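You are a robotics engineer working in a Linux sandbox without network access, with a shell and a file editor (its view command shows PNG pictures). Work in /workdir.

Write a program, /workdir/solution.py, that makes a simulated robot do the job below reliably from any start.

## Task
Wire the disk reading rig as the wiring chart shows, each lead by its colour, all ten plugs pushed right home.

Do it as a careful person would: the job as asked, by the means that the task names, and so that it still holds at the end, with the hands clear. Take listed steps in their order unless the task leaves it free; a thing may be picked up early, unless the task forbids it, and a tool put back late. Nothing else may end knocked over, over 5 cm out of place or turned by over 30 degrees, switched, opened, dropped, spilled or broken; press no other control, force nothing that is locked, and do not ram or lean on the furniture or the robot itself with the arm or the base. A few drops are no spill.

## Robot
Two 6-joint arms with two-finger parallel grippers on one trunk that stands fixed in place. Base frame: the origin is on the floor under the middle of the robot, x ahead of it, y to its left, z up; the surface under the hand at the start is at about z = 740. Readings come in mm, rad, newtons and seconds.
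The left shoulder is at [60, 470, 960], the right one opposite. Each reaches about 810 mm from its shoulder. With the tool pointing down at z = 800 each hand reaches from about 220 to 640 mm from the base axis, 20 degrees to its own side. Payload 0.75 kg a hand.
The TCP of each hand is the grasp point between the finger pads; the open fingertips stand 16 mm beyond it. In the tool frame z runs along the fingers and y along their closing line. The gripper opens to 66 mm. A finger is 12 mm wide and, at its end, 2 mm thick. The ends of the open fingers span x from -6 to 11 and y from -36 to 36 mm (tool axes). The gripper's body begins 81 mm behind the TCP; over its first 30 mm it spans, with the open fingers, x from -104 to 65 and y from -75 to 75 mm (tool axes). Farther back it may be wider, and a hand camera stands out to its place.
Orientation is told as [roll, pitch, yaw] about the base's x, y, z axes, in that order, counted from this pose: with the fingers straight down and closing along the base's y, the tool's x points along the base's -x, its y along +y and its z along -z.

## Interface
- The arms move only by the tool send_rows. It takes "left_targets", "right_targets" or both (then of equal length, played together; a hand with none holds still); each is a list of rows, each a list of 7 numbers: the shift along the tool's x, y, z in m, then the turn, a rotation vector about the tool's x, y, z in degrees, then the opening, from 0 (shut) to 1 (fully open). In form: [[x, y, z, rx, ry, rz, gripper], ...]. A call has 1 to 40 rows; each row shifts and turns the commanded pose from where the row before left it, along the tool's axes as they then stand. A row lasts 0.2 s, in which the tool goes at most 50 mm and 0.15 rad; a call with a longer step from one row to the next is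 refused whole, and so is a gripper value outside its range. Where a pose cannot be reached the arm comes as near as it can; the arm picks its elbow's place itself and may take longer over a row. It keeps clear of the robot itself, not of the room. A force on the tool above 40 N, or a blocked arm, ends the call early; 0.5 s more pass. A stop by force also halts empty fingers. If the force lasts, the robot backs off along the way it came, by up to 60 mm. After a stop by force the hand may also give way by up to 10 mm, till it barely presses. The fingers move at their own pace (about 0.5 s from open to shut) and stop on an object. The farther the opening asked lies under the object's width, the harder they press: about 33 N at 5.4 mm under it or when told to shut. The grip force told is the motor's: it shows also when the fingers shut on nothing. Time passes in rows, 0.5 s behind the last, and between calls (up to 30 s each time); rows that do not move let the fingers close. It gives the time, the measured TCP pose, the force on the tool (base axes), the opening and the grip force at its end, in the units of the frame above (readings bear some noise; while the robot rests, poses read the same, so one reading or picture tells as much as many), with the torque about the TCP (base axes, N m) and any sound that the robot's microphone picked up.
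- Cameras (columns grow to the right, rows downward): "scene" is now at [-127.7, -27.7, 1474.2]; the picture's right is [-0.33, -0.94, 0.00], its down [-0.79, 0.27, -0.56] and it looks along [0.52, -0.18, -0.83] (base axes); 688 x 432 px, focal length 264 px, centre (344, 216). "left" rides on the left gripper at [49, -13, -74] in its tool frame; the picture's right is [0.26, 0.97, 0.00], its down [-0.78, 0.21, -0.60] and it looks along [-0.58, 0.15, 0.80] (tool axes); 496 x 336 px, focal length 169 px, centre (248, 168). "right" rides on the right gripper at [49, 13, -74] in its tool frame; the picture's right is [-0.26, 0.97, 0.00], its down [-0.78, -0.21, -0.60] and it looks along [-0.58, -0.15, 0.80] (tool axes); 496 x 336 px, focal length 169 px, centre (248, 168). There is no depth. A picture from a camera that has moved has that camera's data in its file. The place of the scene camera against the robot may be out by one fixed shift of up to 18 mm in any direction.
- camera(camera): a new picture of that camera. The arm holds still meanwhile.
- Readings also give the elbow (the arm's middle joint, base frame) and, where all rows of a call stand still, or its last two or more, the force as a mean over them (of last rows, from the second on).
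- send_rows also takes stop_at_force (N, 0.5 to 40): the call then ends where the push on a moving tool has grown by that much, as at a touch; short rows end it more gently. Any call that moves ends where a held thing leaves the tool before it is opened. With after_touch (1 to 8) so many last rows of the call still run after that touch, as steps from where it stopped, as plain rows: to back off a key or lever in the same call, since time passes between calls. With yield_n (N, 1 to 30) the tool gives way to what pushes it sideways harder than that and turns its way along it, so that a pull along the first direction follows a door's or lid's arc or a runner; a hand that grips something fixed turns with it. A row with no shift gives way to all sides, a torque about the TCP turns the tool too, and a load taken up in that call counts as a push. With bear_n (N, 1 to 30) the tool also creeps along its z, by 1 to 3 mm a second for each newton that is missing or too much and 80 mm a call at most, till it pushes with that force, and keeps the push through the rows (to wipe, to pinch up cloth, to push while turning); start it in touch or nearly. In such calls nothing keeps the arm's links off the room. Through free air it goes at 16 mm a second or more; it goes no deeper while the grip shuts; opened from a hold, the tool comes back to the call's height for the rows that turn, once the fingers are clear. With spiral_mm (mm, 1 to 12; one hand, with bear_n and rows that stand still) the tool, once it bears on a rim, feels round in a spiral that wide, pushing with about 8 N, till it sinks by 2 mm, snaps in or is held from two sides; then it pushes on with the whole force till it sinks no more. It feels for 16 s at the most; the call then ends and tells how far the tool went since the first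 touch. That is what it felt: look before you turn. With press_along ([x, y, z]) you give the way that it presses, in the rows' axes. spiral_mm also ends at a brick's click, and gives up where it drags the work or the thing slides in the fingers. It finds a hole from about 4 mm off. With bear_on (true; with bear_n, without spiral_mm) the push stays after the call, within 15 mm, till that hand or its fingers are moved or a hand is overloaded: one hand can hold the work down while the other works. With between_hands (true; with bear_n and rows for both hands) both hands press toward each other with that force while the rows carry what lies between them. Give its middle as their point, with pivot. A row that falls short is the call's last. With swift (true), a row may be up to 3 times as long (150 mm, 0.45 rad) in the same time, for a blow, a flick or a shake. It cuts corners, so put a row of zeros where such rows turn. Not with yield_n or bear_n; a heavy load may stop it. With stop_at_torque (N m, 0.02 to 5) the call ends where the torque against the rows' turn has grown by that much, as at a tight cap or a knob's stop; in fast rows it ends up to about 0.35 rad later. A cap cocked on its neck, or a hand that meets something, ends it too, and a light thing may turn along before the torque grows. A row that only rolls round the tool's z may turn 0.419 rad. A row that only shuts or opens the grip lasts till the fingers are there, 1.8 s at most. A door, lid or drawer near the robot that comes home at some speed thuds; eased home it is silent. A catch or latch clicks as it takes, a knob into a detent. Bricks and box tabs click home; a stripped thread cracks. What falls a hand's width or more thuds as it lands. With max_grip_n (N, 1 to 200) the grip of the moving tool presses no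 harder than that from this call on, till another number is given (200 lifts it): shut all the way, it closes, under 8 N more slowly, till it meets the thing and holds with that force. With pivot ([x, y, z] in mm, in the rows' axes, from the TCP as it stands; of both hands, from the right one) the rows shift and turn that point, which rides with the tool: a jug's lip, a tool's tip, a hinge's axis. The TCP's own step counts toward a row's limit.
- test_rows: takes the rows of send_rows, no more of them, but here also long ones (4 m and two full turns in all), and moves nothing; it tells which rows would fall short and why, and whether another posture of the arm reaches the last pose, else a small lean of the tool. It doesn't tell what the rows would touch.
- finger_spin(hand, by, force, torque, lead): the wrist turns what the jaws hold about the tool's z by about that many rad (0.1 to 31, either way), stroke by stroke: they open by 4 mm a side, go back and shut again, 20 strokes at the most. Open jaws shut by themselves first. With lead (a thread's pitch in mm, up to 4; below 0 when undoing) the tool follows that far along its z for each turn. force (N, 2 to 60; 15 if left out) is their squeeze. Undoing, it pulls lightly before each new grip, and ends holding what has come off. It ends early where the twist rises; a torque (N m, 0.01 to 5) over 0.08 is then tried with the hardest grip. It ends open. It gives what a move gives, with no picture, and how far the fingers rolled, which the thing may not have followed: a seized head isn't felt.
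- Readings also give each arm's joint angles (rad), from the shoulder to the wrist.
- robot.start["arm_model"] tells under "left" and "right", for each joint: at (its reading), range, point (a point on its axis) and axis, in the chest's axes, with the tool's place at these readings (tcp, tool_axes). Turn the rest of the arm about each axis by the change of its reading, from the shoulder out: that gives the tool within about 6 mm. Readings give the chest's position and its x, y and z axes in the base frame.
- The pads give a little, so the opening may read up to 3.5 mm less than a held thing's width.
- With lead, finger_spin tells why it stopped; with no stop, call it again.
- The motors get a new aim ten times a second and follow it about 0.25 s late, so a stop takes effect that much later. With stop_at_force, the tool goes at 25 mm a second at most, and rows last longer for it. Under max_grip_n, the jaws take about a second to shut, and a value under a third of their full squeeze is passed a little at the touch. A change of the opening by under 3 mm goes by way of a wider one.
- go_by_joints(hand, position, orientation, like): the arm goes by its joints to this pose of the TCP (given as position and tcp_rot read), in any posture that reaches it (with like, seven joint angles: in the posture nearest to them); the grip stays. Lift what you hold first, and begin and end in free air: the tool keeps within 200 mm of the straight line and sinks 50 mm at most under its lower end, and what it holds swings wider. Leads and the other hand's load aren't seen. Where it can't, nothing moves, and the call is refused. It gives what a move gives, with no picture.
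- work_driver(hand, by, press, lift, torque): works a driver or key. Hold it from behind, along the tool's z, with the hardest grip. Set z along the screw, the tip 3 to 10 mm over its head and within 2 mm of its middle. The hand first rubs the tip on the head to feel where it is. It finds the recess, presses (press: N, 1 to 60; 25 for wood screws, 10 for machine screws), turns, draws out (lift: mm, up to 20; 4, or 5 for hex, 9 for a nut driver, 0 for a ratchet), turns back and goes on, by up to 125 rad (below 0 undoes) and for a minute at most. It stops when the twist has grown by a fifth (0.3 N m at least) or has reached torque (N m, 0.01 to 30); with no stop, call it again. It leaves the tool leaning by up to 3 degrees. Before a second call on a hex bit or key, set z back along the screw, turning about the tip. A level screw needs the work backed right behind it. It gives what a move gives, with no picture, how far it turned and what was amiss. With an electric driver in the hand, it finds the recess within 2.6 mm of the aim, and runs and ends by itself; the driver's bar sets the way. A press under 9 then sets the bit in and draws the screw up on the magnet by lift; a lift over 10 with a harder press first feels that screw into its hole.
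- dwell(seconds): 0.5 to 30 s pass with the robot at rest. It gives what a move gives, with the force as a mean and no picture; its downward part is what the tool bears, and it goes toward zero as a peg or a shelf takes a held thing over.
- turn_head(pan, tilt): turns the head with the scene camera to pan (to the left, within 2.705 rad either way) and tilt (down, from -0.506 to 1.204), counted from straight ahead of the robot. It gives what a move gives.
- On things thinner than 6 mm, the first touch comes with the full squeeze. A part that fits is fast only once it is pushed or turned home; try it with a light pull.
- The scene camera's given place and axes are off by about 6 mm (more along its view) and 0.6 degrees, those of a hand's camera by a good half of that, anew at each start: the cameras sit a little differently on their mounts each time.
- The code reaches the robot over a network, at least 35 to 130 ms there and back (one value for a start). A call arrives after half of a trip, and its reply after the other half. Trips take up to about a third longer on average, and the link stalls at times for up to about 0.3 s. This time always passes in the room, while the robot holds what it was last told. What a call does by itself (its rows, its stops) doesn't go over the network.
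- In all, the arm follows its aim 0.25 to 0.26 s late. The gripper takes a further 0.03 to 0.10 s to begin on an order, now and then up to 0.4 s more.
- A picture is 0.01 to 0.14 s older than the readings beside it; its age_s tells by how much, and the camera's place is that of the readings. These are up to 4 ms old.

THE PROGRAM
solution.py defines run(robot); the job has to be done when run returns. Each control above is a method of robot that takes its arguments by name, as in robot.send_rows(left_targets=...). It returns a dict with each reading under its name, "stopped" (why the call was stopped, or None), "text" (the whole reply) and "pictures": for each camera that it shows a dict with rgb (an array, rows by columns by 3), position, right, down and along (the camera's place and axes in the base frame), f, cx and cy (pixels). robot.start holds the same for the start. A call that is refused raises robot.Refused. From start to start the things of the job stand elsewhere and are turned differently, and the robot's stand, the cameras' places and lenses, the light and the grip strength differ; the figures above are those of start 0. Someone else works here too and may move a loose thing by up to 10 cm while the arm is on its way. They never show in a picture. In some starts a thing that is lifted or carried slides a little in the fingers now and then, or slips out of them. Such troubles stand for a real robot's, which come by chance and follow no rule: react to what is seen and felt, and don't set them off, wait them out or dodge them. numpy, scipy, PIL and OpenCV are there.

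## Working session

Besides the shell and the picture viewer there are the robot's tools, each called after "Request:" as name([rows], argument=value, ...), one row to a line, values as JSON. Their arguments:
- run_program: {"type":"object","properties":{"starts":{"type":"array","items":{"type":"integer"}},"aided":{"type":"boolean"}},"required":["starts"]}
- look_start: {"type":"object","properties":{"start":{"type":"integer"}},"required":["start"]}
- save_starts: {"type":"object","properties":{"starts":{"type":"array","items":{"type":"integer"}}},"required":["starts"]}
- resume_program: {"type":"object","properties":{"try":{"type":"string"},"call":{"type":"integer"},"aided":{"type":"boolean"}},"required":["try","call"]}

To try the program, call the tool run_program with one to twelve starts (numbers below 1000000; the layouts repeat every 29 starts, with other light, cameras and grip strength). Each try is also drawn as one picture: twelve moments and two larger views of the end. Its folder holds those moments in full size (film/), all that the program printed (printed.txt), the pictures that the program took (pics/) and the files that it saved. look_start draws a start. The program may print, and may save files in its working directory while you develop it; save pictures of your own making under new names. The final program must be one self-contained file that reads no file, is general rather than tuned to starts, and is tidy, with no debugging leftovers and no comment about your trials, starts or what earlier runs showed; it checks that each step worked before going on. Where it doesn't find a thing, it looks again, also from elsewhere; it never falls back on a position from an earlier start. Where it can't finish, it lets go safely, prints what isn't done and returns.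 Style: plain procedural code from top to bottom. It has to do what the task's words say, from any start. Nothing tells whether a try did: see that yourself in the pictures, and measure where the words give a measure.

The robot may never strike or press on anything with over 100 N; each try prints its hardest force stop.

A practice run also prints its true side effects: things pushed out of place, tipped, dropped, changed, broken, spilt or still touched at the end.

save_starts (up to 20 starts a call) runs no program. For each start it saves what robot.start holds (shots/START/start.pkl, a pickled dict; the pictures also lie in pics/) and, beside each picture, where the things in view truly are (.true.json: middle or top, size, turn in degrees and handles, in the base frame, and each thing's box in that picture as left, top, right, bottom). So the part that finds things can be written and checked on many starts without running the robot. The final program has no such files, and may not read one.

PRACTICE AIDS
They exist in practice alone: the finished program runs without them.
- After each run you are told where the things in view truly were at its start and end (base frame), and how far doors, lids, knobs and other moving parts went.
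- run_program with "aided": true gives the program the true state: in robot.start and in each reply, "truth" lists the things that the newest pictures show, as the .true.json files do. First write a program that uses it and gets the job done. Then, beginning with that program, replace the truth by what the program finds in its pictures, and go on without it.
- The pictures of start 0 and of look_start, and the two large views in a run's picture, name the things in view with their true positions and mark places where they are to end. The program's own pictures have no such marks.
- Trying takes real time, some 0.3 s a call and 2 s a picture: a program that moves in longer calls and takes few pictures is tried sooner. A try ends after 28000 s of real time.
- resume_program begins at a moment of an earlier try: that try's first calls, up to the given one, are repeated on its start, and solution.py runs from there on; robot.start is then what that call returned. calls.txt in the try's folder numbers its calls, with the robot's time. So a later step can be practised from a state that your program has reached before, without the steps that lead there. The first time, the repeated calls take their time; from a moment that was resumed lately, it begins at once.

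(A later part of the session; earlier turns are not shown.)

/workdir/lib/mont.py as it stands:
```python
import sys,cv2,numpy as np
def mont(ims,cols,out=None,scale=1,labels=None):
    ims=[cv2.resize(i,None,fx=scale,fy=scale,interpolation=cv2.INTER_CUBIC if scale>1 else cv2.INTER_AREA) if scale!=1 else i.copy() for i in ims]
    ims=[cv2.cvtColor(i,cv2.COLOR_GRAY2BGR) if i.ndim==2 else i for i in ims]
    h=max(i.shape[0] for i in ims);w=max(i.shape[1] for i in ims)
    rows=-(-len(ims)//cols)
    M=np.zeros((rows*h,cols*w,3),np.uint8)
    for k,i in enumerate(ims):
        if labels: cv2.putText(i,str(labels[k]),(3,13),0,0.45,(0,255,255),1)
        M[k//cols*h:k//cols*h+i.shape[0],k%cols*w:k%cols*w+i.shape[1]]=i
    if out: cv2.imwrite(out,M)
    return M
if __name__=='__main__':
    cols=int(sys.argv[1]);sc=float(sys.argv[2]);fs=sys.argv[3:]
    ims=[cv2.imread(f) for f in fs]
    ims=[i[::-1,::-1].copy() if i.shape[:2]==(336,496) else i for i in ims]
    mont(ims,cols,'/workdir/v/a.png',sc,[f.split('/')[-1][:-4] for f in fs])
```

```bash
cd /workdir && cat src/g_setup.py src/h_job.py; cat mk.sh lib/trace.py lib/dev.py
```

```text
# ---------------------------------------------------------------- getting ready

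def park(arm, tilt=60):
    """Take the hand up and out to its own side."""
    goal = pose((400, 330 * SIDE[arm.name], TABLE_Z + 310), leaning(tilt))
    joints = solve_joints(arm, goal, np.array([0.7, -0.3, 2.2, -1.0, 0.7, 1.4]))
    arm.parked = drive(arm, joints, 220) or drive(arm, joints, 120)


def calibrate_camera(arm):
    """Find how the hand's camera truly sits on the tool from the fingers in its pictures."""
    fits = []
    for tilt in (60, 75, 35):
        shots = []
        arm.opening = 50
        park(arm, tilt)
        for opening in (50, 12):
            set_opening(arm, opening)
            shots.append((snap(arm.robot, arm.name), arm.width))
        fits.append(fit_mount(shots, arm.mount))
        if fits[-1][1] > 0.65:
            break
    arm.mount, share = max(fits, key=lambda fit: fit[1])
    return share > 0.4


def locate_rig(robot, arms):
    """Find the row of devices with the scene camera, turning the head where it isn't seen."""
    for pan, tilt in ((0.0, 0.9), (0.4, 0.75), (-0.4, 0.75)):
        robot.turn_head(pan=pan, tilt=tilt)
        rig, match = find_rig(snap(robot, "scene"))
        if match > 0.55:
            for arm in arms:
                arm.rig = rig
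            return True
    return False


def call_in(arms, arm):
    """Make this the arm at work: the other one parks, and this one gets its bearings on the rig."""
    for other in arms:
        if other is not arm:
            withdraw(other)
    if not arm.parked:
        return True
    arm.parked, arm.opening = False, FULL_OPENING
    for x, y, z, tilt in ((-110, 190, 150, 30), (-90, 110, 120, 25), (-130, 250, 120, 15)):
        if travel(arm, pose((x, y * SIDE[arm.name], z), leaning(tilt)), 220) and look(arm)["located"]:
            return True
    park(arm)
    return False


def rise(arm, height):
    """Take the hand straight up to that height, and a little back where it stands close to the faces."""
    tool = true_pose(arm)
    if tool[2, 3] < height - 5:
        travel(arm, pose((np.clip(-50 - tool[0, 3], -25, 0), 0, height - tool[2, 3])) @ tool, 100)


def withdraw(arm):
    if not arm.parked:
        rise(arm, 160)
        park(arm)


# ---------------------------------------------------------------- choosing a hand and a hold

WIRING = {  # as the chart shows it; from right to left, so that no finished lead hangs over waiting plugs
    "red": ("screen 12 V", "supply 12 V"),
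    "black": ("computer 19 V", "supply 19 V"),
    "grey": ("computer VIDEO", "screen VIDEO"),
    "blue": ("dock DATA", "computer FAST"),
    "yellow": ("switch 2", "computer NET"),
}
TILTS = (10, 15, 20, 25, 30, 35, 40, 44, 48)
CARRY_Z = 62.0
# Boxes as their lowest and highest corners: the devices, the disk in its dock, the monitor and the table.
OBSTACLES = np.array([[(0, y - w / 2, 0), (d, y + w / 2, h)] for y, w, d, h in (v["box"] for v in DEVICES.values())]
                     + [[(40, 125, 0), (80, 221, 130)], [(45, -236, 0), (60, -118, 159)],
                        [(-900, -900, -900), (900, 900, 0)]])
# The hand in the tool's frame: the bracket, the rail, the camera and the fingers' knuckles.
HAND_BOXES = [[(-108, -24, -125), (-50, 24, -81)], [(-40, -75, -111), (30, 75, -81)],
              [(42, -26, -95), (66, 26, -70)], [(-28, -44, -60), (20, 44, -40)]]
HAND_POINTS = np.concatenate([np.stack(np.meshgrid(*np.linspace(low, high, 7).T), -1).reshape(-1, 3)
                              for low, high in HAND_BOXES])


def home(socket, out=0.0):
    """The pose of a plug in that socket, or so many mm in front of there."""
    return pose((-out, SOCKETS[socket][0], SOCKET_Z))


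def hold_of(colour, tilt, back=13.0):
    """The tool's pose in a plug's frame: the fingertips on its sides, just clear of the table."""
    height = 2 + 5.2 * np.sin(np.radians(tilt)) - PLUGS[colour][2] / 2
    return pose((-back, 0, height), leaning(tilt)) @ pose((0, 0, -16))


def clearance(tool):
    points = apply(tool, HAND_POINTS)[:, None]
    return np.linalg.norm(points - np.clip(points, OBSTACLES[:, 0], OBSTACLES[:, 1]), axis=-1).min()


def strain(arm, *tools):
    """How near these poses bring the arm to its full reach, a straight wrist or an obstacle."""
    worst = 0.0
    for tool in tools:
        room = clearance(tool)
        joints = joints_for(arm, tool) if room > 5 else None
        if joints is None or joints[2] < 0.25 or joints[4] < 0.12:
            return np.inf
        parts = [(0.7 - joints[2]) / 0.2, (0.45 - joints[4]) / 0.15, (abs(joints[3]) - 1.4) / 0.5, (16 - room) / 5]
        worst = max(worst, np.sum(np.maximum(parts, 0) ** 2))
    return worst


def strain_on_table(arm, plug, hold):
    return strain(arm, plug @ hold, pose((0, 0, CARRY_Z - plug[2, 3])) @ plug @ hold)


def strain_at_socket(arm, socket, hold):
    """The soft arm has to aim well beyond the socket to push a plug home."""
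    if joints_for(arm, home(socket, -14) @ hold) is None:
        return np.inf
    return strain(arm, home(socket) @ hold, home(socket, 35) @ hold)


def choose_grip(arms, colour, pairs):
    """The best (arm, plug, socket, tilt) for any of the (plug, socket) pairs, or None."""
    options = []
    for arm in arms:
        for plug, socket in pairs:
            for tilt in TILTS:
                hold = hold_of(colour, tilt)
                cost = strain_at_socket(arm, socket, hold) + ((tilt - 22) / 15) ** 2 + 0.5 * arm.parked
                if cost < np.inf:
                    cost += strain_on_table(arm, plug, hold) + np.linalg.norm((home(socket) - plug)[:3, 3]) / 100
                    options.append((cost, (arm, plug, socket, tilt)))
    cost, choice = min(options, key=lambda option: option[0], default=(np.inf, None))
    return choice if cost < np.inf else None


# ---------------------------------------------------------------- finding and taking a plug

def view_from(arm, x, y):
    """A picture of the table around (x, y) from above, from as near as this arm gets."""
    arm.opening = FULL_OPENING
    rise(arm, 90)
    for aside in range(0, 400, 40):
        for tilt in (8, 20, 0):
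            tool = pose((min(x - 45, -110), y + aside * SIDE[arm.name], 135), leaning(tilt))
            if strain(arm, tool) < 2:
                travel(arm, tool, 220)
                return look(arm)
    return look(arm)


def survey(arms, colour, count, hint):
    """Look for that many loose plugs of a lead: first at the hint (x, y), then all along the table."""
    found, picture = [], None
    places = [hint] + sorted([(x, y) for x in (-80, -230) for y in range(-360, 361, 120)],
                             key=lambda place: np.hypot(*np.subtract(place, hint)))
    visited = []
    while places and len(found) < count and len(visited) < (4 if found else 18):
        x, y = places.pop(0)
        if any(np.hypot(x - a, y - b) < 30 for a, b in visited):
            continue
        visited.append((x, y))
        side = apply(arms[0].rig, (x, y, 0))[1]
        arm = max(arms, key=lambda a: side * SIDE[a.name] - 160 * a.parked)
        if not call_in(arms, arm):
            continue
        picture = view_from(arm, x, y)
        for plug, quality in lying_plugs(picture, colour)[:3][::-1]:
            if all(np.linalg.norm((plug - other)[:3, 3]) > 11 for other, _ in found):
                if quality > 0.47:
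                    found.append((plug, quality))
                elif quality > 0.22:
                    places.insert(0, plug[:2, 3])
    return [plug for plug, _ in sorted(found, key=lambda pair: -pair[1])[:count]], picture


def settle(arm, goal, slack, tries=4):
    """Bring the fingertips to where the goal pose has them, within the slack (mm along the rig's axes)."""
    for _ in range(tries):
        if np.all(abs(apply(goal, (0, 0, 16)) - apply(true_pose(arm), (0, 0, 16))) < slack):
            return True
        travel(arm, goal, 50)
    return np.all(abs(apply(goal, (0, 0, 16)) - apply(true_pose(arm), (0, 0, 16))) < 2 * np.array(slack))


def holds(arm, colour):
    return -2.5 < arm.width - PLUGS[colour][1] < 0.8


def let_go(arm, colour):
    set_opening(arm, max(arm.width, PLUGS[colour][1]) + 14)
    rise(arm, true_pose(arm)[2, 3] + 45)


def grip(arm, colour, plug, hold, margin):
    """Come down over a plug, looking on the way, and shut the fingers. Gives its pose in the tool's frame."""
    arm.opening = PLUGS[colour][1] + 22
    if not travel(arm, pose((0, 0, 75 - plug[2, 3])) @ plug @ hold, 200):
        return None
    for above in (24, 2):
        if not travel(arm, pose((0, 0, above)) @ plug @ hold, 80):
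            return None
        plug, in_view, fitting = fit_plug(look(arm), colour, plug, within(4, 4, 0.3, 1, 1, 8), (7, 4, 2.5, 2))
        if in_view * fitting < 0.4:
            return None
        arm.opening = PLUGS[colour][1] + 2 * margin
    if not settle(arm, plug @ hold, (2.5, 2.5, 1.0)):
        return None
    lying = inverse(true_pose(arm)) @ plug
    set_opening(arm, 0)
    if not holds(arm, colour):
        return None
    pitch = turn_vector(hold[:3, :3] @ lying[:3, :3])[1]
    return pose(lying[:3, 3] * [1, 0, 1], hold[:3, :3].T @ turn((0, pitch, 0)))


def check_hold(arm, colour, held):
    """Look at the plug in the fingers. Gives its pose in the tool's frame, or None if it is gone or awry."""
    picture = look(arm)
    fits = []
    for slide, pitch in ((0, 0), (0, 0.2), (0, -0.2), (6, 0), (-6, 0)):
        guess = picture["tool"] @ nudge(np.array([0, 0, 12, 0, pitch, 0])) @ pose((0, 0, -12)) @ held
        plug, _, fitting = fit_plug(picture, colour, guess @ pose((slide, 0, 0)), within(2, 0.3, 1.5, 1, 5, 0.7))
        fits.append((fitting, inverse(picture["tool"]) @ plug))
        if fitting > 0.8:
            break
    fitting, seen = max(fits, key=lambda fit: fit[0] + 0.12 * (fit is fits[0]))
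    return seen if holds(arm, colour) and fitting > 0.25 else None


# ---------------------------------------------------------------- plugging in

def push(arm, colour, held, socket, **options):
    """Press the held plug along its tip. Gives how far it then stands from home."""
    if send(arm, [arm.aim] * 2, press_along=held[:3, 0].tolist(), **options):
        arm.aim = pose(arm.rig[:3, 0] * 6) @ arm.read
    return (true_pose(arm) @ held - home(socket))[:3, 3]


def plug_in(arm, colour, held, socket):
    """Carry the held plug to its socket and push it in till it snaps home."""
    tip = PLUGS[colour][4]
    plug = true_pose(arm) @ held
    for place in (pose((0, 0, CARRY_Z - plug[2, 3])) @ plug, pose((0, 0, CARRY_Z - SOCKET_Z)) @ home(socket, tip + 26)):
        if not travel(arm, place @ inverse(held), 100):
            return False
    for _ in range(3):
        for gap in (22, 10, 5, 1.5):
            if not travel(arm, home(socket, tip + gap) @ inverse(held), 50):
                return False
            if gap == 10:
                held = check_hold(arm, colour, held)
                if held is None or strain_at_socket(arm, socket, inverse(held)) == np.inf:
                    return False
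        arm.heard = ""
        off = push(arm, colour, held, socket, bear_n=18, spiral_mm=4)
        if holds(arm, colour) and "snap" not in arm.heard and off[0] > 3 - tip:
            off = push(arm, colour, held, socket, bear_n=26, spiral_mm=2)
        if "snap" in arm.heard or not holds(arm, colour):
            return "snap" in arm.heard
    return False


def in_socket(picture, colour, socket):
    """The pose of the plug of this colour that the picture shows in the socket, or None."""
    plug, in_view, fitting = fit_plug(picture, colour, home(socket), within(3, 0.7, 0.7, 1.5, 2, 2))
    return plug if in_view * fitting > 0.25 else None


def wire_lead(arms, colour, done, hint):
    """Plug in what is loose of one lead. Gives the last picture of the table."""
    picture = None
    for attempt in range(8):
        sockets = [socket for socket in WIRING[colour] if socket not in done]
        if not sockets:
            break
        plugs, picture = survey(arms, colour, len(sockets), hint)
        if not plugs:
            break
        plugs.sort(key=lambda p: -p[1, 3])
        pairs = list(zip(plugs, sockets)) if len(plugs) == 2 else [(plugs[0], socket) for socket in sockets]
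        choice = choose_grip(arms, colour, pairs)
        if choice is None:
            break
        arm, plug, socket, tilt = choice
        hint = plug[:2, 3]
        if not call_in(arms, arm):
            continue
        held = grip(arm, colour, plug, hold_of(colour, tilt), 7)
        snapped = held is not None and plug_in(arm, colour, held, socket)
        let_go(arm, colour)
        if snapped and in_socket(look(arm), colour, socket) is not None:
            done.add(socket)
            hint = [other for other in plugs + [plug] if other is not plug or len(plugs) == 1][0][:2, 3]
    return picture


def run(robot):
    arms = [new_arm(robot, name) for name in HANDS]
    done, picture = set(), None
    if all([calibrate_camera(arm) for arm in arms]) and locate_rig(robot, arms):
        for colour, sockets in WIRING.items():
            seen = [plug[:2, 3] for plug, _ in lying_plugs(picture, colour)[:2]] if picture else []
            hint = np.mean(seen or [(-110, SOCKETS[socket][0]) for socket in sockets], axis=0)
            picture = wire_lead(arms, colour, done, hint)
    for arm in arms:
        withdraw(arm)
    print("missing", [socket for sockets in WIRING.values() for socket in sockets if socket not in done])
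#!/bin/sh
cd /workdir; cat src/*.py $1 lib/trace.py > solution.py; python3 -c "import solution"


# ---- development tracing (appended to experiments only)
import pickle as _pk, time as _time, re as _re
np.set_printoptions(suppress=True,precision=1,linewidth=250)
LOG=[];_OUT=open('trace.txt','w');_N=[0];_T=[0.];_D=[0]
def six(T): return np.r_[T[:3,3],np.degrees(turn_vector(T))]
def deg(v): return np.r_[v[:3],np.degrees(v[3:])]
def _s(x):
    if isinstance(x,np.ndarray): return _re.sub(' +',' ',str(six(x) if x.shape==(4,4) else x))
    if isinstance(x,SimpleNamespace): return x.name[0].upper()
    if isinstance(x,dict): return 'pic%s'%x.get('call')
    if isinstance(x,(list,tuple)): return '' if x and isinstance(x[-1],SimpleNamespace) else '('+', '.join(map(_s,x))+')'
    if isinstance(x,(float,np.floating)): return '%.2f'%x
    return str(x)
def note(*a): print('[%d %.0fs]'%(_N[0],_T[0]),*map(_s,a),file=_OUT,flush=True)
class _Proxy:
    def __init__(s,r): s.r=r;s.start=r.start;s.Refused=r.Refused;s.truth=r.start.get('truth')
    def __getattr__(s,n):
        def call(**k):
            r=getattr(s.r,n)(**k);_N[0]+=1;_T[0]=r.get('time_s',_T[0])
            if n=='camera':
                s.truth=r.get('truth');r['pictures'][k['camera']]['call']=_N[0]
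                p=dict(r['pictures'][k['camera']]);p['png']=cv2.imencode('.png',p.pop('rgb'))[1].tobytes();p['truth']=s.truth;LOG.append(('pic',_N[0],k['camera'],p))
            else:
                LOG.append((n,_N[0],k,{a:b for a,b in r.items() if a not in('pictures','truth')}))
                ex=[l.replace('; the commanded pose is now the measured one','').replace('it sank and bears again, or is held from two sides','sank') for l in r['text'].split('\n') if not l.startswith(('time_s','left_','right_','chest','head pan','left joints allow','right joints allow'))]
                if ex: note('  REPLY',' | '.join(ex))
            return r
        return call
_look=look
def look(arm,*a,**k):
    before=true_pose(arm);p=_look(arm,*a,**k)
    LOG.append(('look',_N[0],arm.name,dict(camera=p['camera'],located=p['located'],mount=arm.mount,width=arm.width,read=arm.read,joints=arm.joints,before=before,rig=arm.rig,aim=arm.aim)))
    note('  look' if p['located'] else '  UNLOCATED',arm,true_pose(arm)@pose(axes=DOWN),'jump',deg(difference(true_pose(arm),before)))
    return p
_send=send
def send(arm,aims,**k):
    r=_send(arm,aims,**k);LOG.append(('send',_N[0],arm.name,dict(aim=arm.aim,read=arm.read,joints=arm.joints,aimed=solve_joints(arm,arm.aim,arm.joints),force=arm.force,width=arm.width,true=None if arm.rig is None else true_pose(arm))))
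    if np.linalg.norm(arm.force)>14 and not k: note('  FORCE',arm,arm.force)
    return r
def _wrap(name,show):
    if name not in globals(): return
    f=globals()[name]
    def g(*a,**k):
        n=_N[0];pre=true_pose(a[0]) if isinstance(a[0],SimpleNamespace) and a[0].rig is not None else None
        r=f(*a,**k);t=show(r,pre,*a,**k)
        if t is not None: note(name,*t)
        clean=lambda x:x.name if isinstance(x,SimpleNamespace) else x.get('call') if isinstance(x,dict) else [clean(y) for y in x] if isinstance(x,(list,tuple)) else None if isinstance(x,_Proxy) else x
        LOG.append(('f:'+name,_N[0],n,(clean(a),clean(r))))
        return r
    globals()[name]=g
_wrap('fit_mount',lambda r,p,*a:r)
_wrap('find_rig',lambda r,p,*a:r)
_wrap('lying_plugs',lambda r,p,pic,c,*a:(pic,c,[(six(T)[[0,1,5]],q) for T,q in r]))
_wrap('choose_grip',lambda r,p,arms,c,*a:(c,r))
_wrap('choose_move',lambda r,p,arms,c,*a:(c,r))
_wrap('finger_room',lambda r,p,*a:(r,))
_wrap('travel',lambda r,p,arm,goal,*a:None if r else ('FAILED',arm,goal@pose(axes=DOWN),joints_for(arm,goal)))
_wrap('settle',lambda r,p,arm,goal,*a:(r,apply(p,(0,0,16))-apply(goal,(0,0,16)),'->',apply(true_pose(arm),(0,0,16))-apply(goal,(0,0,16))))
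_wrap('grip',lambda r,p,arm,c,plug,hold,*a:(c,'FAILED' if r is None else hold@r,'width',arm.width))
_wrap('check_hold',lambda r,p,arm,c,held:('FAILED' if r is None else inverse(held)@r,'fit',_F[0]))
_wrap('push',lambda r,p,arm,c,held,s,**k:(c,s,'from',inverse(home(s))@p@held@pose((PLUGS[c][4],0,0)),'to',r,arm.force,arm.width))
_wrap('plug_in',lambda r,p,arm,c,held,s,*a:(c,s,'OK' if r else 'FAILED'))
_wrap('in_socket',lambda r,p,pic,c,s:(c,s,'FAILED' if r is None else inverse(home(s))@r,_F[0]))
_wrap('set_down',lambda r,p,*a:(r,))
_F=[None];_fp=fit_plug
def fit_plug(*a,**k):
    r=_fp(*a,**k);_F[0]=r[1:];return r
_run=run
def run(robot):
    t=_time.time()
    try: _run(_Proxy(robot))
    finally:
        note('real',round(_time.time()-t),'cpu',round(_time.process_time()))
        _pk.dump((robot.start,LOG),open('log.pkl','wb'))
import glob,sys,pickle,json,time
sys.path.insert(0,'/workdir/lib')
for _f in sorted(glob.glob('/workdir/src/*.py')): exec(compile(open(_f).read(),_f,'exec'))
from mont import mont
from plot import plot
np.set_printoptions(suppress=True,precision=2,linewidth=170)
def rd(r,h): return pose(r[h+'_position'],Rotation.from_euler('xyz',r[h+'_tcp_rot']).as_matrix()@np.diag([-1.,1,-1]))
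def six(T): return np.r_[T[:3,3],np.degrees(turn_vector(T))]
def load(run):
    st,L=pickle.load(open('/workdir/runs/%s/log.pkl'%run,'rb'))
    P={}
    for k,n,h,p in L:
        if k=='pic': p=dict(p);p['rgb']=cv2.imdecode(np.frombuffer(p['png'],np.uint8),1);p['hand']=h;p['n']=n;P[n]=p
        if k=='look': P[n].update(p);P[n]['tool']=p['camera']@inverse(p['mount']);P[n]['fingers']=finger_mask(P[n],p['mount'],p['width'],2)
    return st,L,P
def up(im): return np.ascontiguousarray(im[::-1,::-1,::-1])
def crop(p,T,c,size=80,k=3,img=None,extra=()):
    u=np.round(project(p,apply(inverse(p['camera'])@T,(-16,0,0))))
    im=cv2.resize(cv2.getRectSubPix(p['rgb'] if img is None else img,(size+1,size+1),tuple(map(float,u))),None,fx=k,fy=k,interpolation=cv2.INTER_CUBIC)
    for TT,col in [(T,(255,0,255))]+[(e,(0,255,0)) for e in extra]:
        o=outline_points(p,TT,plug_parts(c))[0][::2];o=o[~behind_fingers(p,apply(TT,o))]
        for q in project(p,apply(inverse(p['camera'])@TT,np.r_[o,[(PLUGS[c][4],0,0)]])): cv2.circle(im,tuple(map(int,(q-u+size/2+.5)*k)),int(k>3),col,-1)
    return up(im)
```

Request:
run_program(starts=[1,5,8], aided=true)

```text
start 1: the program ran to its end; ended at 654 s after 439 calls; force stops 0; side effects: none; picture: runs/009_start1/film.png
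truly, at the start (base frame, mm): yellow network lead middle [280.0, 178.0, 743.0]; yellow network plug middle [364.0, 244.0, 746.0], turned -66.0 degrees; yellow network plug middle [385.0, 196.0, 746.0], turned -66.0 degrees; blue data lead middle [347.0, 90.0, 743.0]; blue data plug middle [444.0, 130.0, 745.0], turned -82.0 degrees; blue data plug middle [451.0, 79.0, 745.0], turned -82.0 degrees; grey video lead middle [347.0, -59.0, 743.0]; grey video plug middle [434.0, -1.0, 746.0], turned -71.0 degrees; grey video plug middle [451.0, -50.0, 746.0], turned -71.0 degrees; black power lead middle [287.0, -171.0, 743.0]; black power plug middle [384.0, -132.0, 746.0], turned -79.0 degrees; black power plug middle [392.0, -183.0, 746.0], turned -84.0 degrees; red power lead middle [297.0, -274.0, 743.0]; red power plug middle [397.0, -249.0, 746.0], turned -87.0 degrees; red power plug middle [400.0, -301.0, 746.0], turned -93.0 degrees; wiring chart middle [753.0, 1.0, 906.0], turned -92.0 degrees
truly, at the end (base frame, mm): yellow network lead middle [395.0, 169.0, 764.0]; yellow network plug middle [488.0, 268.0, 780.0], turned -90.0 degrees; yellow network plug middle [488.0, 70.0, 780.0], turned -90.0 degrees; blue data lead middle [387.0, 89.0, 759.0]; blue data plug middle [486.0, 144.0, 780.0], turned -90.0 degrees; blue data plug middle [485.0, 32.0, 779.0], turned -90.0 degrees; grey video lead middle [379.0, -27.0, 746.0]; grey video plug middle [476.0, -21.0, 765.0], turned -110.0 degrees; grey video plug middle [469.0, -10.0, 746.0], turned -59.0 degrees; black power lead middle [392.0, -190.0, 758.0]; black power plug middle [483.0, -98.0, 779.0], turned -88.0 degrees; black power plug middle [487.0, -278.0, 780.0], turned -90.0 degrees; red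 power lead middle [357.0, -313.0, 753.0]; red power plug middle [411.0, -242.0, 746.0], turned -65.0 degrees; red power plug middle [487.0, -312.0, 780.0], turned -90.0 degrees
missing ['screen 12 V', 'computer 19 V', 'supply 19 V', 'screen VIDEO']

start 5: the program ran to its end; ended at 581 s after 362 calls; force stops 0; side effects: none; picture: runs/009_start5/film.png
truly, at the start (base frame, mm): yellow network lead middle [337.0, 210.0, 743.0]; yellow network plug middle [424.0, 273.0, 746.0], turned -68.0 degrees; yellow network plug middle [443.0, 225.0, 746.0], turned -67.0 degrees; blue data lead middle [287.0, 124.0, 744.0]; blue data plug middle [383.0, 162.0, 745.0], turned -81.0 degrees; blue data plug middle [393.0, 111.0, 745.0], turned -88.0 degrees; grey video lead middle [318.0, -23.0, 744.0]; grey video plug middle [397.0, 47.0, 746.0], turned -63.0 degrees; grey video plug middle [421.0, 1.0, 746.0], turned -62.0 degrees; black power lead middle [294.0, -88.0, 743.0]; black power plug middle [399.0, -78.0, 746.0], turned -99.0 degrees; black power plug middle [392.0, -130.0, 746.0], turned -99.0 degrees; red power lead middle [265.0, -184.0, 743.0]; red power plug middle [369.0, -167.0, 746.0], turned -95.0 degrees; red power plug middle [365.0, -218.0, 746.0], turned -95.0 degrees
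truly, at the end (base frame, mm): yellow network lead middle [395.0, 220.0, 765.0]; yellow network plug middle [489.0, 318.0, 780.0], turned -90.0 degrees; yellow network plug middle [488.0, 120.0, 780.0], turned -90.0 degrees; blue data lead middle [387.0, 138.0, 760.0]; blue data plug middle [485.0, 194.0, 780.0], turned -90.0 degrees; blue data plug middle [485.0, 82.0, 780.0], turned -90.0 degrees; grey video lead middle [388.0, -103.0, 768.0]; grey video plug middle [486.0, -118.0, 780.0], turned -90.0 degrees; black power lead middle [406.0, -94.0, 760.0]; black power plug middle [484.0, -48.0, 780.0], turned -89.0 degrees; black power plug middle [478.0, -44.0, 746.0], turned 119.0 degrees; red power lead middle [387.0, -215.0, 761.0]; red power plug middle [487.0, -168.0, 780.0], turned -90.0 degrees; red power plug middle [487.0, -262.0, 780.0], turned -90.0 degrees; pink t-shirt middle [377.0, -656.0, 768.0], its own corners (two of the hem, then the upper outer ends) [[314.0, -638.0, 742.0], [343.0, -725.0, 742.0], [373.0, -752.0, 741.0], [333.0, -574.0, 741.0]], the middle of its top edge [477.0, -677.0, 742.0], 20% lying open
missing ['computer 19 V', 'supply 19 V']

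start 8: the program ran to its end; ended at 513 s after 304 calls; force stops 1, the hardest at 40 N; side effects: none; picture: runs/009_start8/film.png
truly, at the start (base frame, mm): yellow network lead middle [296.0, 224.0, 743.0]; yellow network plug middle [391.0, 275.0, 746.0], turned -76.0 degrees; yellow network plug middle [403.0, 224.0, 746.0], turned -76.0 degrees; blue data lead middle [333.0, 111.0, 743.0]; blue data plug middle [437.0, 131.0, 745.0], turned -94.0 degrees; blue data plug middle [434.0, 79.0, 745.0], turned -93.0 degrees; grey video lead middle [292.0, -58.0, 743.0]; grey video plug middle [381.0, -3.0, 746.0], turned -73.0 degrees; grey video plug middle [397.0, -52.0, 746.0], turned -73.0 degrees; black power lead middle [289.0, -153.0, 743.0]; black power plug middle [378.0, -96.0, 746.0], turned -72.0 degrees; black power plug middle [394.0, -146.0, 746.0], turned -72.0 degrees; red power lead middle [265.0, -299.0, 743.0]; red power plug middle [344.0, -229.0, 746.0], turned -63.0 degrees; red power plug middle [368.0, -275.0, 746.0], turned -63.0 degrees; wiring chart middle [756.0, 53.0, 906.0], turned -86.0 degrees
truly, at the end (base frame, mm): yellow network lead middle [395.0, 169.0, 765.0]; yellow network plug middle [488.0, 268.0, 780.0], turned -90.0 degrees; yellow network plug middle [488.0, 70.0, 780.0], turned -90.0 degrees; blue data lead middle [387.0, 88.0, 760.0]; blue data plug middle [485.0, 144.0, 780.0], turned -90.0 degrees; blue data plug middle [485.0, 32.0, 779.0], turned -90.0 degrees; grey video lead middle [386.0, -109.0, 762.0]; grey video plug middle [485.0, -51.0, 779.0], turned -90.0 degrees; grey video plug middle [486.0, -168.0, 780.0], turned -90.0 degrees; black power lead middle [377.0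, -113.0, 753.0]; black power plug middle [486.0, -97.0, 779.0], turned -92.0 degrees; black power plug middle [454.0, -104.0, 782.0], turned -56.0 degrees; red power lead middle [386.0, -264.0, 761.0]; red power plug middle [487.0, -218.0, 780.0], turned -90.0 degrees; red power plug middle [485.0, -312.0, 780.0], turned -90.0 degrees
missing ['computer 19 V', 'supply 19 V']
```

```bash
cd /workdir && cat runs/009_start1/trace.txt | grep -v '  look' | cut -c1-230
```

```text
[5 6s] fit_mount [ 47.8 -14.4 -73.3 -31. -24. 72.4] 0.94
[10 15s] fit_mount [ 46.4 12.1 -75.6 -25.5 -33.2 100.7] 0.93
[12 20s] find_rig [503. -24. 740. 0. 0. 0.] 0.91
[16 25s] lying_plugs pic16 red (([ -86.4 -286.8 -2.4], 0.72), ([ -89.1 -234. 2.9], 0.67))
[16 25s] choose_grip red (R, [ -86.4 -286.8 5.9 0.1 -0. -2.4], supply 12 V, 15)
[22 32s] settle True [0.4 2.4 2.3] -> [-0.5 0.2 -0.7]
[23 34s] grip red [ 0.5 0. 0.7 0. -0.1 0. ] width 10.90
[28 39s] check_hold [-0.5 -0.3 0.8 0.1 -1.5 -0.3] fit (0.89, 0.96)
[31 50s]   REPLY the right tool went since the first touch: [9.2, 0.0, 0.9] | heard: snap | stopped in row 2 (right hand): sank
[31 50s] push red supply 12 V from [-1.5 -0.1 -1. -0.2 0.4 0. ] to [ 0.4 0.1 -0.7] [-3.6 -1.5 4.6] 10.90
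[31 50s] plug_in red supply 12 V OK
[34 54s] in_socket red supply 12 V [ 0.5 -0.1 -0. 0.2 0.1 -0.3] (1.00, 0.98)
[36 55s] lying_plugs pic36 red (([ -76.8 -222.7 25.2], 0.68))
[36 55s] choose_grip red None
[36 55s] lying_plugs pic36 black (([-103.3 -114.2 11.1], 0.69), ([ -94.5 -166.2 6.1], 0.61))
[38 58s] lying_plugs pic38 black (([ -94.5 -167. 5.9], 0.59), ([-103.4 -114.8 11.5], 0.53))
[38 58s] choose_grip black (R, [-103.4 -114.8 5.9 0. 0. 11.5], computer 19 V, 25)
[44 65s] settle True [1.7 2.5 2.6] -> [-0.3 -1. -0.2]
[45 67s] grip black [0.5 0. 0.2 0. 0.3 0. ] width 10.90
[50 72s] check_hold [ 0.8 -0.1 0.3 -0.1 -0.2 0. ] fit (0.77, 0.45)
[53 79s]   REPLY the right tool went since the first touch: [5.7, 0.0, 0.0] | heard: snap | stopped in row 2 (right hand): sank
[53 79s] push black computer 19 V from [-1.6 -0.1 -0.1 -0.1 0.2 -0.1] to [ 0.7 0.3 -0.6] [-1.9 -2.4 2.3] 10.90
[53 79s] plug_in black computer 19 V OK
[56 82s] in_socket black computer 19 V FAILED (1.00, 0.11)
[58 83s] lying_plugs pic58 black (([ -88.9 -172.2 -34.4], 0.55))
[60 86s] lying_plugs pic60 black (([ -88.9 -172.7 -34.6], 0.67))
[62 88s] lying_plugs pic62 black (([ -88.6 -171.6 -34. ], 0.54), ([-268.4 41.8 68.5], 0.40), ([-269.1 -280. -71. ], 0.37))
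[64 91s] lying_plugs pic64 black ()
[64 91s] choose_grip black (R, [ -88.9 -172.2 5.9 0.1 -0. -34.4], computer 19 V, 25)
[70 100s] settle True [0.3 1.1 2.6] -> [ 0.4 0.4 -0.5]
[71 101s] grip black [-0.1 0. 0.5 0. -0.3 0. ] width 10.90
[75 108s]   FORCE R [-18.2 -10.9 10.8]
[76 108s] check_hold [ 0.1 -0.1 0.1 0. -1. -0.2] fit (0.77, 0.46)
[77 110s]   FORCE R [-26.3 -13.9 12.8]
[78 111s]   FORCE R [-27.6 -12.6 12.1]
[79 128s]   REPLY the right tool went since the first touch: [1.6, -0.5, -0.3]
[79 128s] push black computer 19 V from [-19.4 9.2 -2.9 0.1 1.6 0.1] to [-28.7 8.8 -2.5] [-19.1 -4.3 0.6] 10.90
[81 130s]   FORCE R [-20.4 -3.8 1.3]
[82 130s] check_hold [-1. -0.2 2.2 -0. -6.8 -0.1] fit (0.81, 0.53)
[83 132s]   FORCE R [-25.1 -4.1 4.9]
[84 133s]   FORCE R [-29.6 -6.1 5.7]
[85 150s]   REPLY the right tool went since the first touch: [-0.1, -0.2, -1.1]
[85 150s] push black computer 19 V from [-18.8 10.9 -0.9 0. 0.7 1. ] to [-29.6 9.9 -1.5] [-10.7 2.3 0.2] 10.90
[86 151s]   FORCE R [ 5.4 14.9 -5.5]
[87 152s]   FORCE R [-20.4 -4.3 2.4]
[88 152s] check_hold [ 0.1 -0.1 0. -0.1 -0.5 0.1] fit (0.87, 0.56)
[89 153s]   FORCE R [-21.4 -3.2 3.9]
[90 154s]   FORCE R [-24.8 -5.1 3. ]
[91 171s]   REPLY the right tool went since the first touch: [0.3, 0.3, 0.6]
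[91 171s] push black computer 19 V from [-18.4 9.8 4.6 0.1 0.2 0.7] to [-29. 9.6 5. ] [-12. 4.6 0.2] 10.90
[91 171s] plug_in black computer 19 V FAILED
[95 175s] lying_plugs pic95 black (([-43. -51.6 38.8], 0.36))
[97 177s] lying_plugs pic97 black (([-42.9 -50.8 49.9], 0.52))
[99 179s] lying_plugs pic99 black ()
[101 181s] lying_plugs pic101 black (([-40.8 -48.4 25.9], 0.39))
[101 181s] choose_grip black (R, [-42.9 -50.8 5.9 -0. 0. 49.9], computer 19 V, 25)
[104 186s] grip black FAILED width 34.00
[109 193s] lying_plugs pic109 black (([-42.6 -51. 48. ], 0.56))
[111 195s] lying_plugs pic111 black (([-42.6 -52.2 52.9], 0.56))
[113 197s] lying_plugs pic113 black ()
[119 206s] lying_plugs pic119 black (([-43.1 -54.9 58.1], 0.48), ([ -40.2 401.6 -113.1], 0.42), ([-20.9 447.8 68.2], 0.30))
[119 206s] choose_grip black (R, [-42.6 -51. 5.9 -0. -0. 48. ], computer 19 V, 25)
[126 219s] grip black FAILED width 34.00
[131 226s] lying_plugs pic131 black (([-41. -48.9 46.9], 0.54))
[133 227s] lying_plugs pic133 black (([-43.4 -51.8 53.6], 0.56))
[135 230s] lying_plugs pic135 black ()
[141 239s] lying_plugs pic141 black (([ -44.6 402.7 -115.6], 0.52), ([-44.1 -54. 60.7], 0.46))
[141 239s] choose_grip black (R, [-41. -48.9 5.9 -0. 0. 46.9], supply 19 V, 25)
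[151 254s]   FORCE R [-7.9 -7.6 13.9]
[152 255s]   FORCE R [-2.5 -3.1 18.7]
[153 256s]   FORCE R [-1.2 -1.3 16. ]
[154 257s] settle False [ 0.6 -1.1 10.4] -> [ 4. 3.5 10. ]
[154 257s] grip black FAILED width 25.70
[159 263s] lying_plugs pic159 black (([-43.4 -49.4 47.8], 0.53))
[161 265s] lying_plugs pic161 black (([-43.5 -50.3 53.6], 0.54))
[163 267s] lying_plugs pic163 black ()
[169 276s] lying_plugs pic169 black (([ -43.4 401.8 -111.5], 0.50), ([-43.7 -52.6 60. ], 0.47))
[169 276s] choose_grip black (R, [-43.4 -49.4 5.9 -0. -0. 47.8], supply 19 V, 25)
[176 289s] grip black FAILED width 33.70
[181 295s] lying_plugs pic181 black (([-43.2 -48.5 47.2], 0.53))
[183 297s] lying_plugs pic183 black (([-43.2 -49.3 52.4], 0.51))
[185 299s] lying_plugs pic185 black ()
[191 308s] lying_plugs pic191 black (([ -44.5 402.2 -112.9], 0.52), ([-44. -51.2 59.5], 0.43))
[191 308s] choose_grip black (R, [-43.2 -48.5 5.9 -0. 0. 47.2], supply 19 V, 25)
[199 323s]   FORCE R [-7.3 -8.8 11.7]
[201 324s]   FORCE R [-10.8 -11.5 14.4]
[202 325s]   FORCE R [-1.8 -0.2 15.1]
[204 327s] settle False [-0.5 1.6 9.4] -> [2.7 4.6 9.1]
[204 327s] grip black FAILED width 25.70
[205 328s]   FORCE R [-2.1 -0.8 16.3]
[209 333s] lying_plugs pic209 black (([-44.3 -41.8 49.9], 0.54))
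[211 335s] lying_plugs pic211 black (([-46.2 -45. 55. ], 0.62))
[213 337s] lying_plugs pic213 black ()
[219 346s] lying_plugs pic219 black (([-47.6 -47.2 62. ], 0.53), ([ -44. 401.9 -113.2], 0.52))
[219 346s] choose_grip black (R, [-44.3 -41.8 5.9 -0.1 -0.1 49.9], supply 19 V, 25)
[230 363s] settle True [-1.6 0.9 3.3] -> [-0.5 1.6 0.3]
[231 364s] grip black [-0.8 0. -0.3 0. 0.1 0. ] width 10.90
[236 372s] check_hold [ 1. -0.3 1.6 -0.2 3.6 0.6] fit (0.78, 0.22)
[239 382s]   REPLY the right tool went since the first touch: [8.3, 0.4, 0.2] | heard: snap | stopped in row 2 (right hand): sank
[239 382s] push black supply 19 V from [-1.1 -0.5 -0.1 -0.2 0.1 -0.1] to [ 2.4 -0.2 0. ] [-3.8 -1.4 6.2] 10.90
[239 382s] plug_in black supply 19 V OK
[242 385s] in_socket black supply 19 V FAILED (1.00, 0.25)
[242 385s] lying_plugs pic219 grey (([-28.6 -19.5 21.8], 0.60), ([-49.2 18.7 20.2], 0.56))
[244 389s] lying_plugs pic244 grey (([-47.2 17.6 17.1], 0.71), ([-27.3 -15.8 18.4], 0.63))
[244 389s] choose_grip grey (R, [-47.2 17.6 6.2 -0.2 -0.1 17.1], computer VIDEO, 20)
[250 396s] settle True [-0.4 -0.1 1.5] -> [-0.3 -0.8 -0.5]
[251 397s] grip grey [0.5 0. 0.5 0. 0.1 0. ] width 20.10
[256 403s] check_hold [ 0. -0.2 1.4 -0.4 -2.4 0.6] fit (1.00, 0.92)
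[259 410s]   REPLY the right tool went since the first touch: [8.4, -0.6, 1.1] | heard: snap | stopped in row 2 (right hand): sank
[259 410s] push grey computer VIDEO from [-1.5 0.4 0.2 0. -0. 0.1] to [ 1. -0. -0.1] [-3.5 -3.9 0.2] 19.80
[259 410s] plug_in grey computer VIDEO OK
[262 413s] in_socket grey computer VIDEO [ 0.7 0.1 -0.2 1. 1.7 0.1] (1.00, 0.96)
[264 415s] lying_plugs pic264 grey (([-27.4 -15.6 26.9], 0.47))
[264 415s] choose_grip grey (R, [-27.4 -15.6 6.2 0.1 -0. 26.9], screen VIDEO, 30)
[268 421s]   REPLY heard: pop
[268 421s]   FORCE R [-9.1 -6.7 19.5]
[270 422s]   FORCE R [-16.1 -13.4 20.7]
[271 423s]   FORCE R [-9.4 -6.1 21.4]
[272 424s]   FORCE R [-9.3 -6.1 21.9]
[273 425s]   FORCE R [-7.8 -4.2 19.2]
[273 425s] settle False [ 1.5 3.7 21.2] -> [ 3.1 8.7 20. ]
[273 425s] grip grey FAILED width 35.00
[274 426s]   FORCE R [-8.4 -1.2 20.1]
[278 431s] lying_plugs pic278 grey (([-26. -8.2 29.9], 0.54), ([ 1.4 -37.7 -24. ], 0.21))
[278 431s] choose_grip grey (R, [-26. -8.2 6.1 -0.1 0. 29.9], screen VIDEO, 30)
[283 438s] grip grey FAILED width 35.00
[288 445s] lying_plugs pic288 grey (([-13.1 10.2 26.4], 0.36))
[290 447s] lying_plugs pic290 grey (([-13.1 9.8 26.1], 0.39))
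[292 450s] lying_plugs pic292 grey ()
[298 459s] lying_plugs pic298 grey ()
[300 461s] lying_plugs pic300 grey (([-16.3 12. 31.5], 0.35))
[306 471s] lying_plugs pic306 grey ()
[308 473s] lying_plugs pic308 grey (([ -45. -5.8 -139. ], 0.25))
[314 482s] lying_plugs pic314 grey ()
[316 484s] lying_plugs pic316 grey (([-17.4 9.5 29.2], 0.33))
[322 493s] lying_plugs pic322 grey ()
[328 501s] lying_plugs pic328 grey ()
[334 510s] lying_plugs pic334 grey ()
[340 520s] lying_plugs pic340 grey ()
[346 529s] lying_plugs pic346 grey ()
[352 538s] lying_plugs pic352 grey ()
[352 538s] lying_plugs pic352 blue ()
[354 541s] lying_plugs pic354 blue (([-42.1 146.9 8.2], 0.52), ([-35. 95.1 8. ], 0.51))
[354 541s] choose_grip blue (L, [-42.1 146.9 5. 0. 0.2 8.2], dock DATA, 20)
[360 548s] settle True [ 0.3 -1. 1.6] -> [-0.2 -0.6 -0.2]
[361 550s] grip blue [ 0.3 0. 0.3 0. -0.1 0. ] width 15.80
[366 555s] check_hold [-0.2 0.4 0.3 -0. 1. 0.1] fit (0.88, 0.98)
[369 561s]   REPLY the left tool went since the first touch: [8.4, 0.9, 0.5] | heard: snap | stopped in row 2 (left hand): sank
[369 561s] push blue dock DATA from [ 0.1 -0.3 0.5 0.2 -0.4 -0. ] to [ 0.5 -0.5 -1. ] [-4.4 3.5 4.9] 15.80
[369 561s] plug_in blue dock DATA OK
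[372 564s] in_socket blue dock DATA [ 0.4 -0.2 -0.1 -0.2 0.3 0.2] (1.00, 0.99)
[374 565s] lying_plugs pic374 blue (([-34.1 95. 4. ], 0.54))
[374 565s] choose_grip blue (L, [-34.1 95. 5.1 -0. 0.1 4. ], computer FAST, 20)
[377 569s]   UNLOCATED L [-54.2 95.8 39.8 1.2 -19.5 3.8] jump [-0.1 0.2 -0. -0. -0. -0.1]
[379 571s]   UNLOCATED L [-51.2 92.7 22.3 0.8 -19.5 4. ] jump [-0. 0. -0. -0. -0. -0.]
[381 573s] settle True [ 1. -0.9 3.8] -> [-0.6 -1.4 0.8]
[382 574s] grip blue [ 0.7 0. -0.7 0. -0.2 0. ] width 15.80
[387 579s] check_hold [ 0.1 0.5 -0.4 0.4 1.5 -0.2] fit (0.84, 0.98)
[390 586s]   REPLY the left tool went since the first touch: [8.5, 1.1, -1.1] | heard: snap | stopped in row 2 (left hand): sank
[390 586s] push blue computer FAST from [-2. -0.4 -0.8 0. 0.1 0. ] to [-0.1 -0.1 -2.6] [-4.2 4.5 -1.3] 15.80
[390 586s] plug_in blue computer FAST OK
[393 589s] in_socket blue computer FAST [-1.1 -0.3 0.4 0.1 -0.9 -0.1] (1.00, 0.86)
[393 589s] lying_plugs pic374 yellow (([-124.8 263.5 24. ], 0.70), ([-103.5 215.9 24.6], 0.69))
[395 592s] lying_plugs pic395 yellow (([-125.2 262.2 23.2], 0.65), ([-104. 213.6 22. ], 0.57))
[395 592s] choose_grip yellow (L, [-125.2 262.2 6.5 0.1 0. 23.2], switch 2, 20)
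[401 600s] settle True [ 1.7 -1.4 3.3] -> [ 1.1 -0.6 -0.3]
[402 601s] grip yellow [-0.8 0. 0.3 0. -0.1 0. ] width 12.90
[407 607s] check_hold [-1.2 0.3 1.1 0.1 0.8 -0.1] fit (0.86, 0.88)
[410 613s]   REPLY the left tool went since the first touch: [7.3, 0.0, 0.6] | heard: snap | stopped in row 2 (left hand): sank
[410 613s] push yellow switch 2 from [-1.4 0.6 -0.1 0.3 0.2 0.1] to [-0.4 0.1 -0.2] [-3.5 1.8 7.7] 12.90
[410 613s] plug_in yellow switch 2 OK
[413 616s] in_socket yellow switch 2 [ 0.1 -0.2 0.4 -0.3 -0.5 -0.2] (1.00, 0.98)
[415 618s] lying_plugs pic415 yellow (([-88.2 199.1 -31.8], 0.47))
[417 619s] lying_plugs pic417 yellow (([-88.3 198.9 -32.2], 0.43))
[419 622s] lying_plugs pic419 yellow (([-87.7 198.6 -33.3], 0.63))
[419 622s] choose_grip yellow (L, [-87.7 198.6 6.5 -0. -0. -33.3], computer NET, 15)
[425 629s] settle True [ 1.2 -1.7 4.4] -> [ 0.5 -0.1 -0.2]
[426 631s] grip yellow [-0.4 0. 0.1 0. 0.4 0. ] width 12.90
[431 637s] check_hold [-0.2 0.4 1.6 0. -0.5 0.1] fit (0.88, 0.92)
[434 646s]   REPLY the left tool went since the first touch: [6.7, -0.2, -1.1] | heard: snap | stopped in row 2 (left hand): sank
[434 646s] push yellow computer NET from [-1.4 -0.3 -0.7 -0. -0. 0.2] to [ 0.3 -0.5 -1.1] [-2.2 2.8 2.1] 12.90
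[434 646s] plug_in yellow computer NET OK
[437 649s] in_socket yellow computer NET [ 0.9 -0.8 1. -2. -1. -1.5] (1.00, 0.95)
[439 654s] real 911 cpu 75
```

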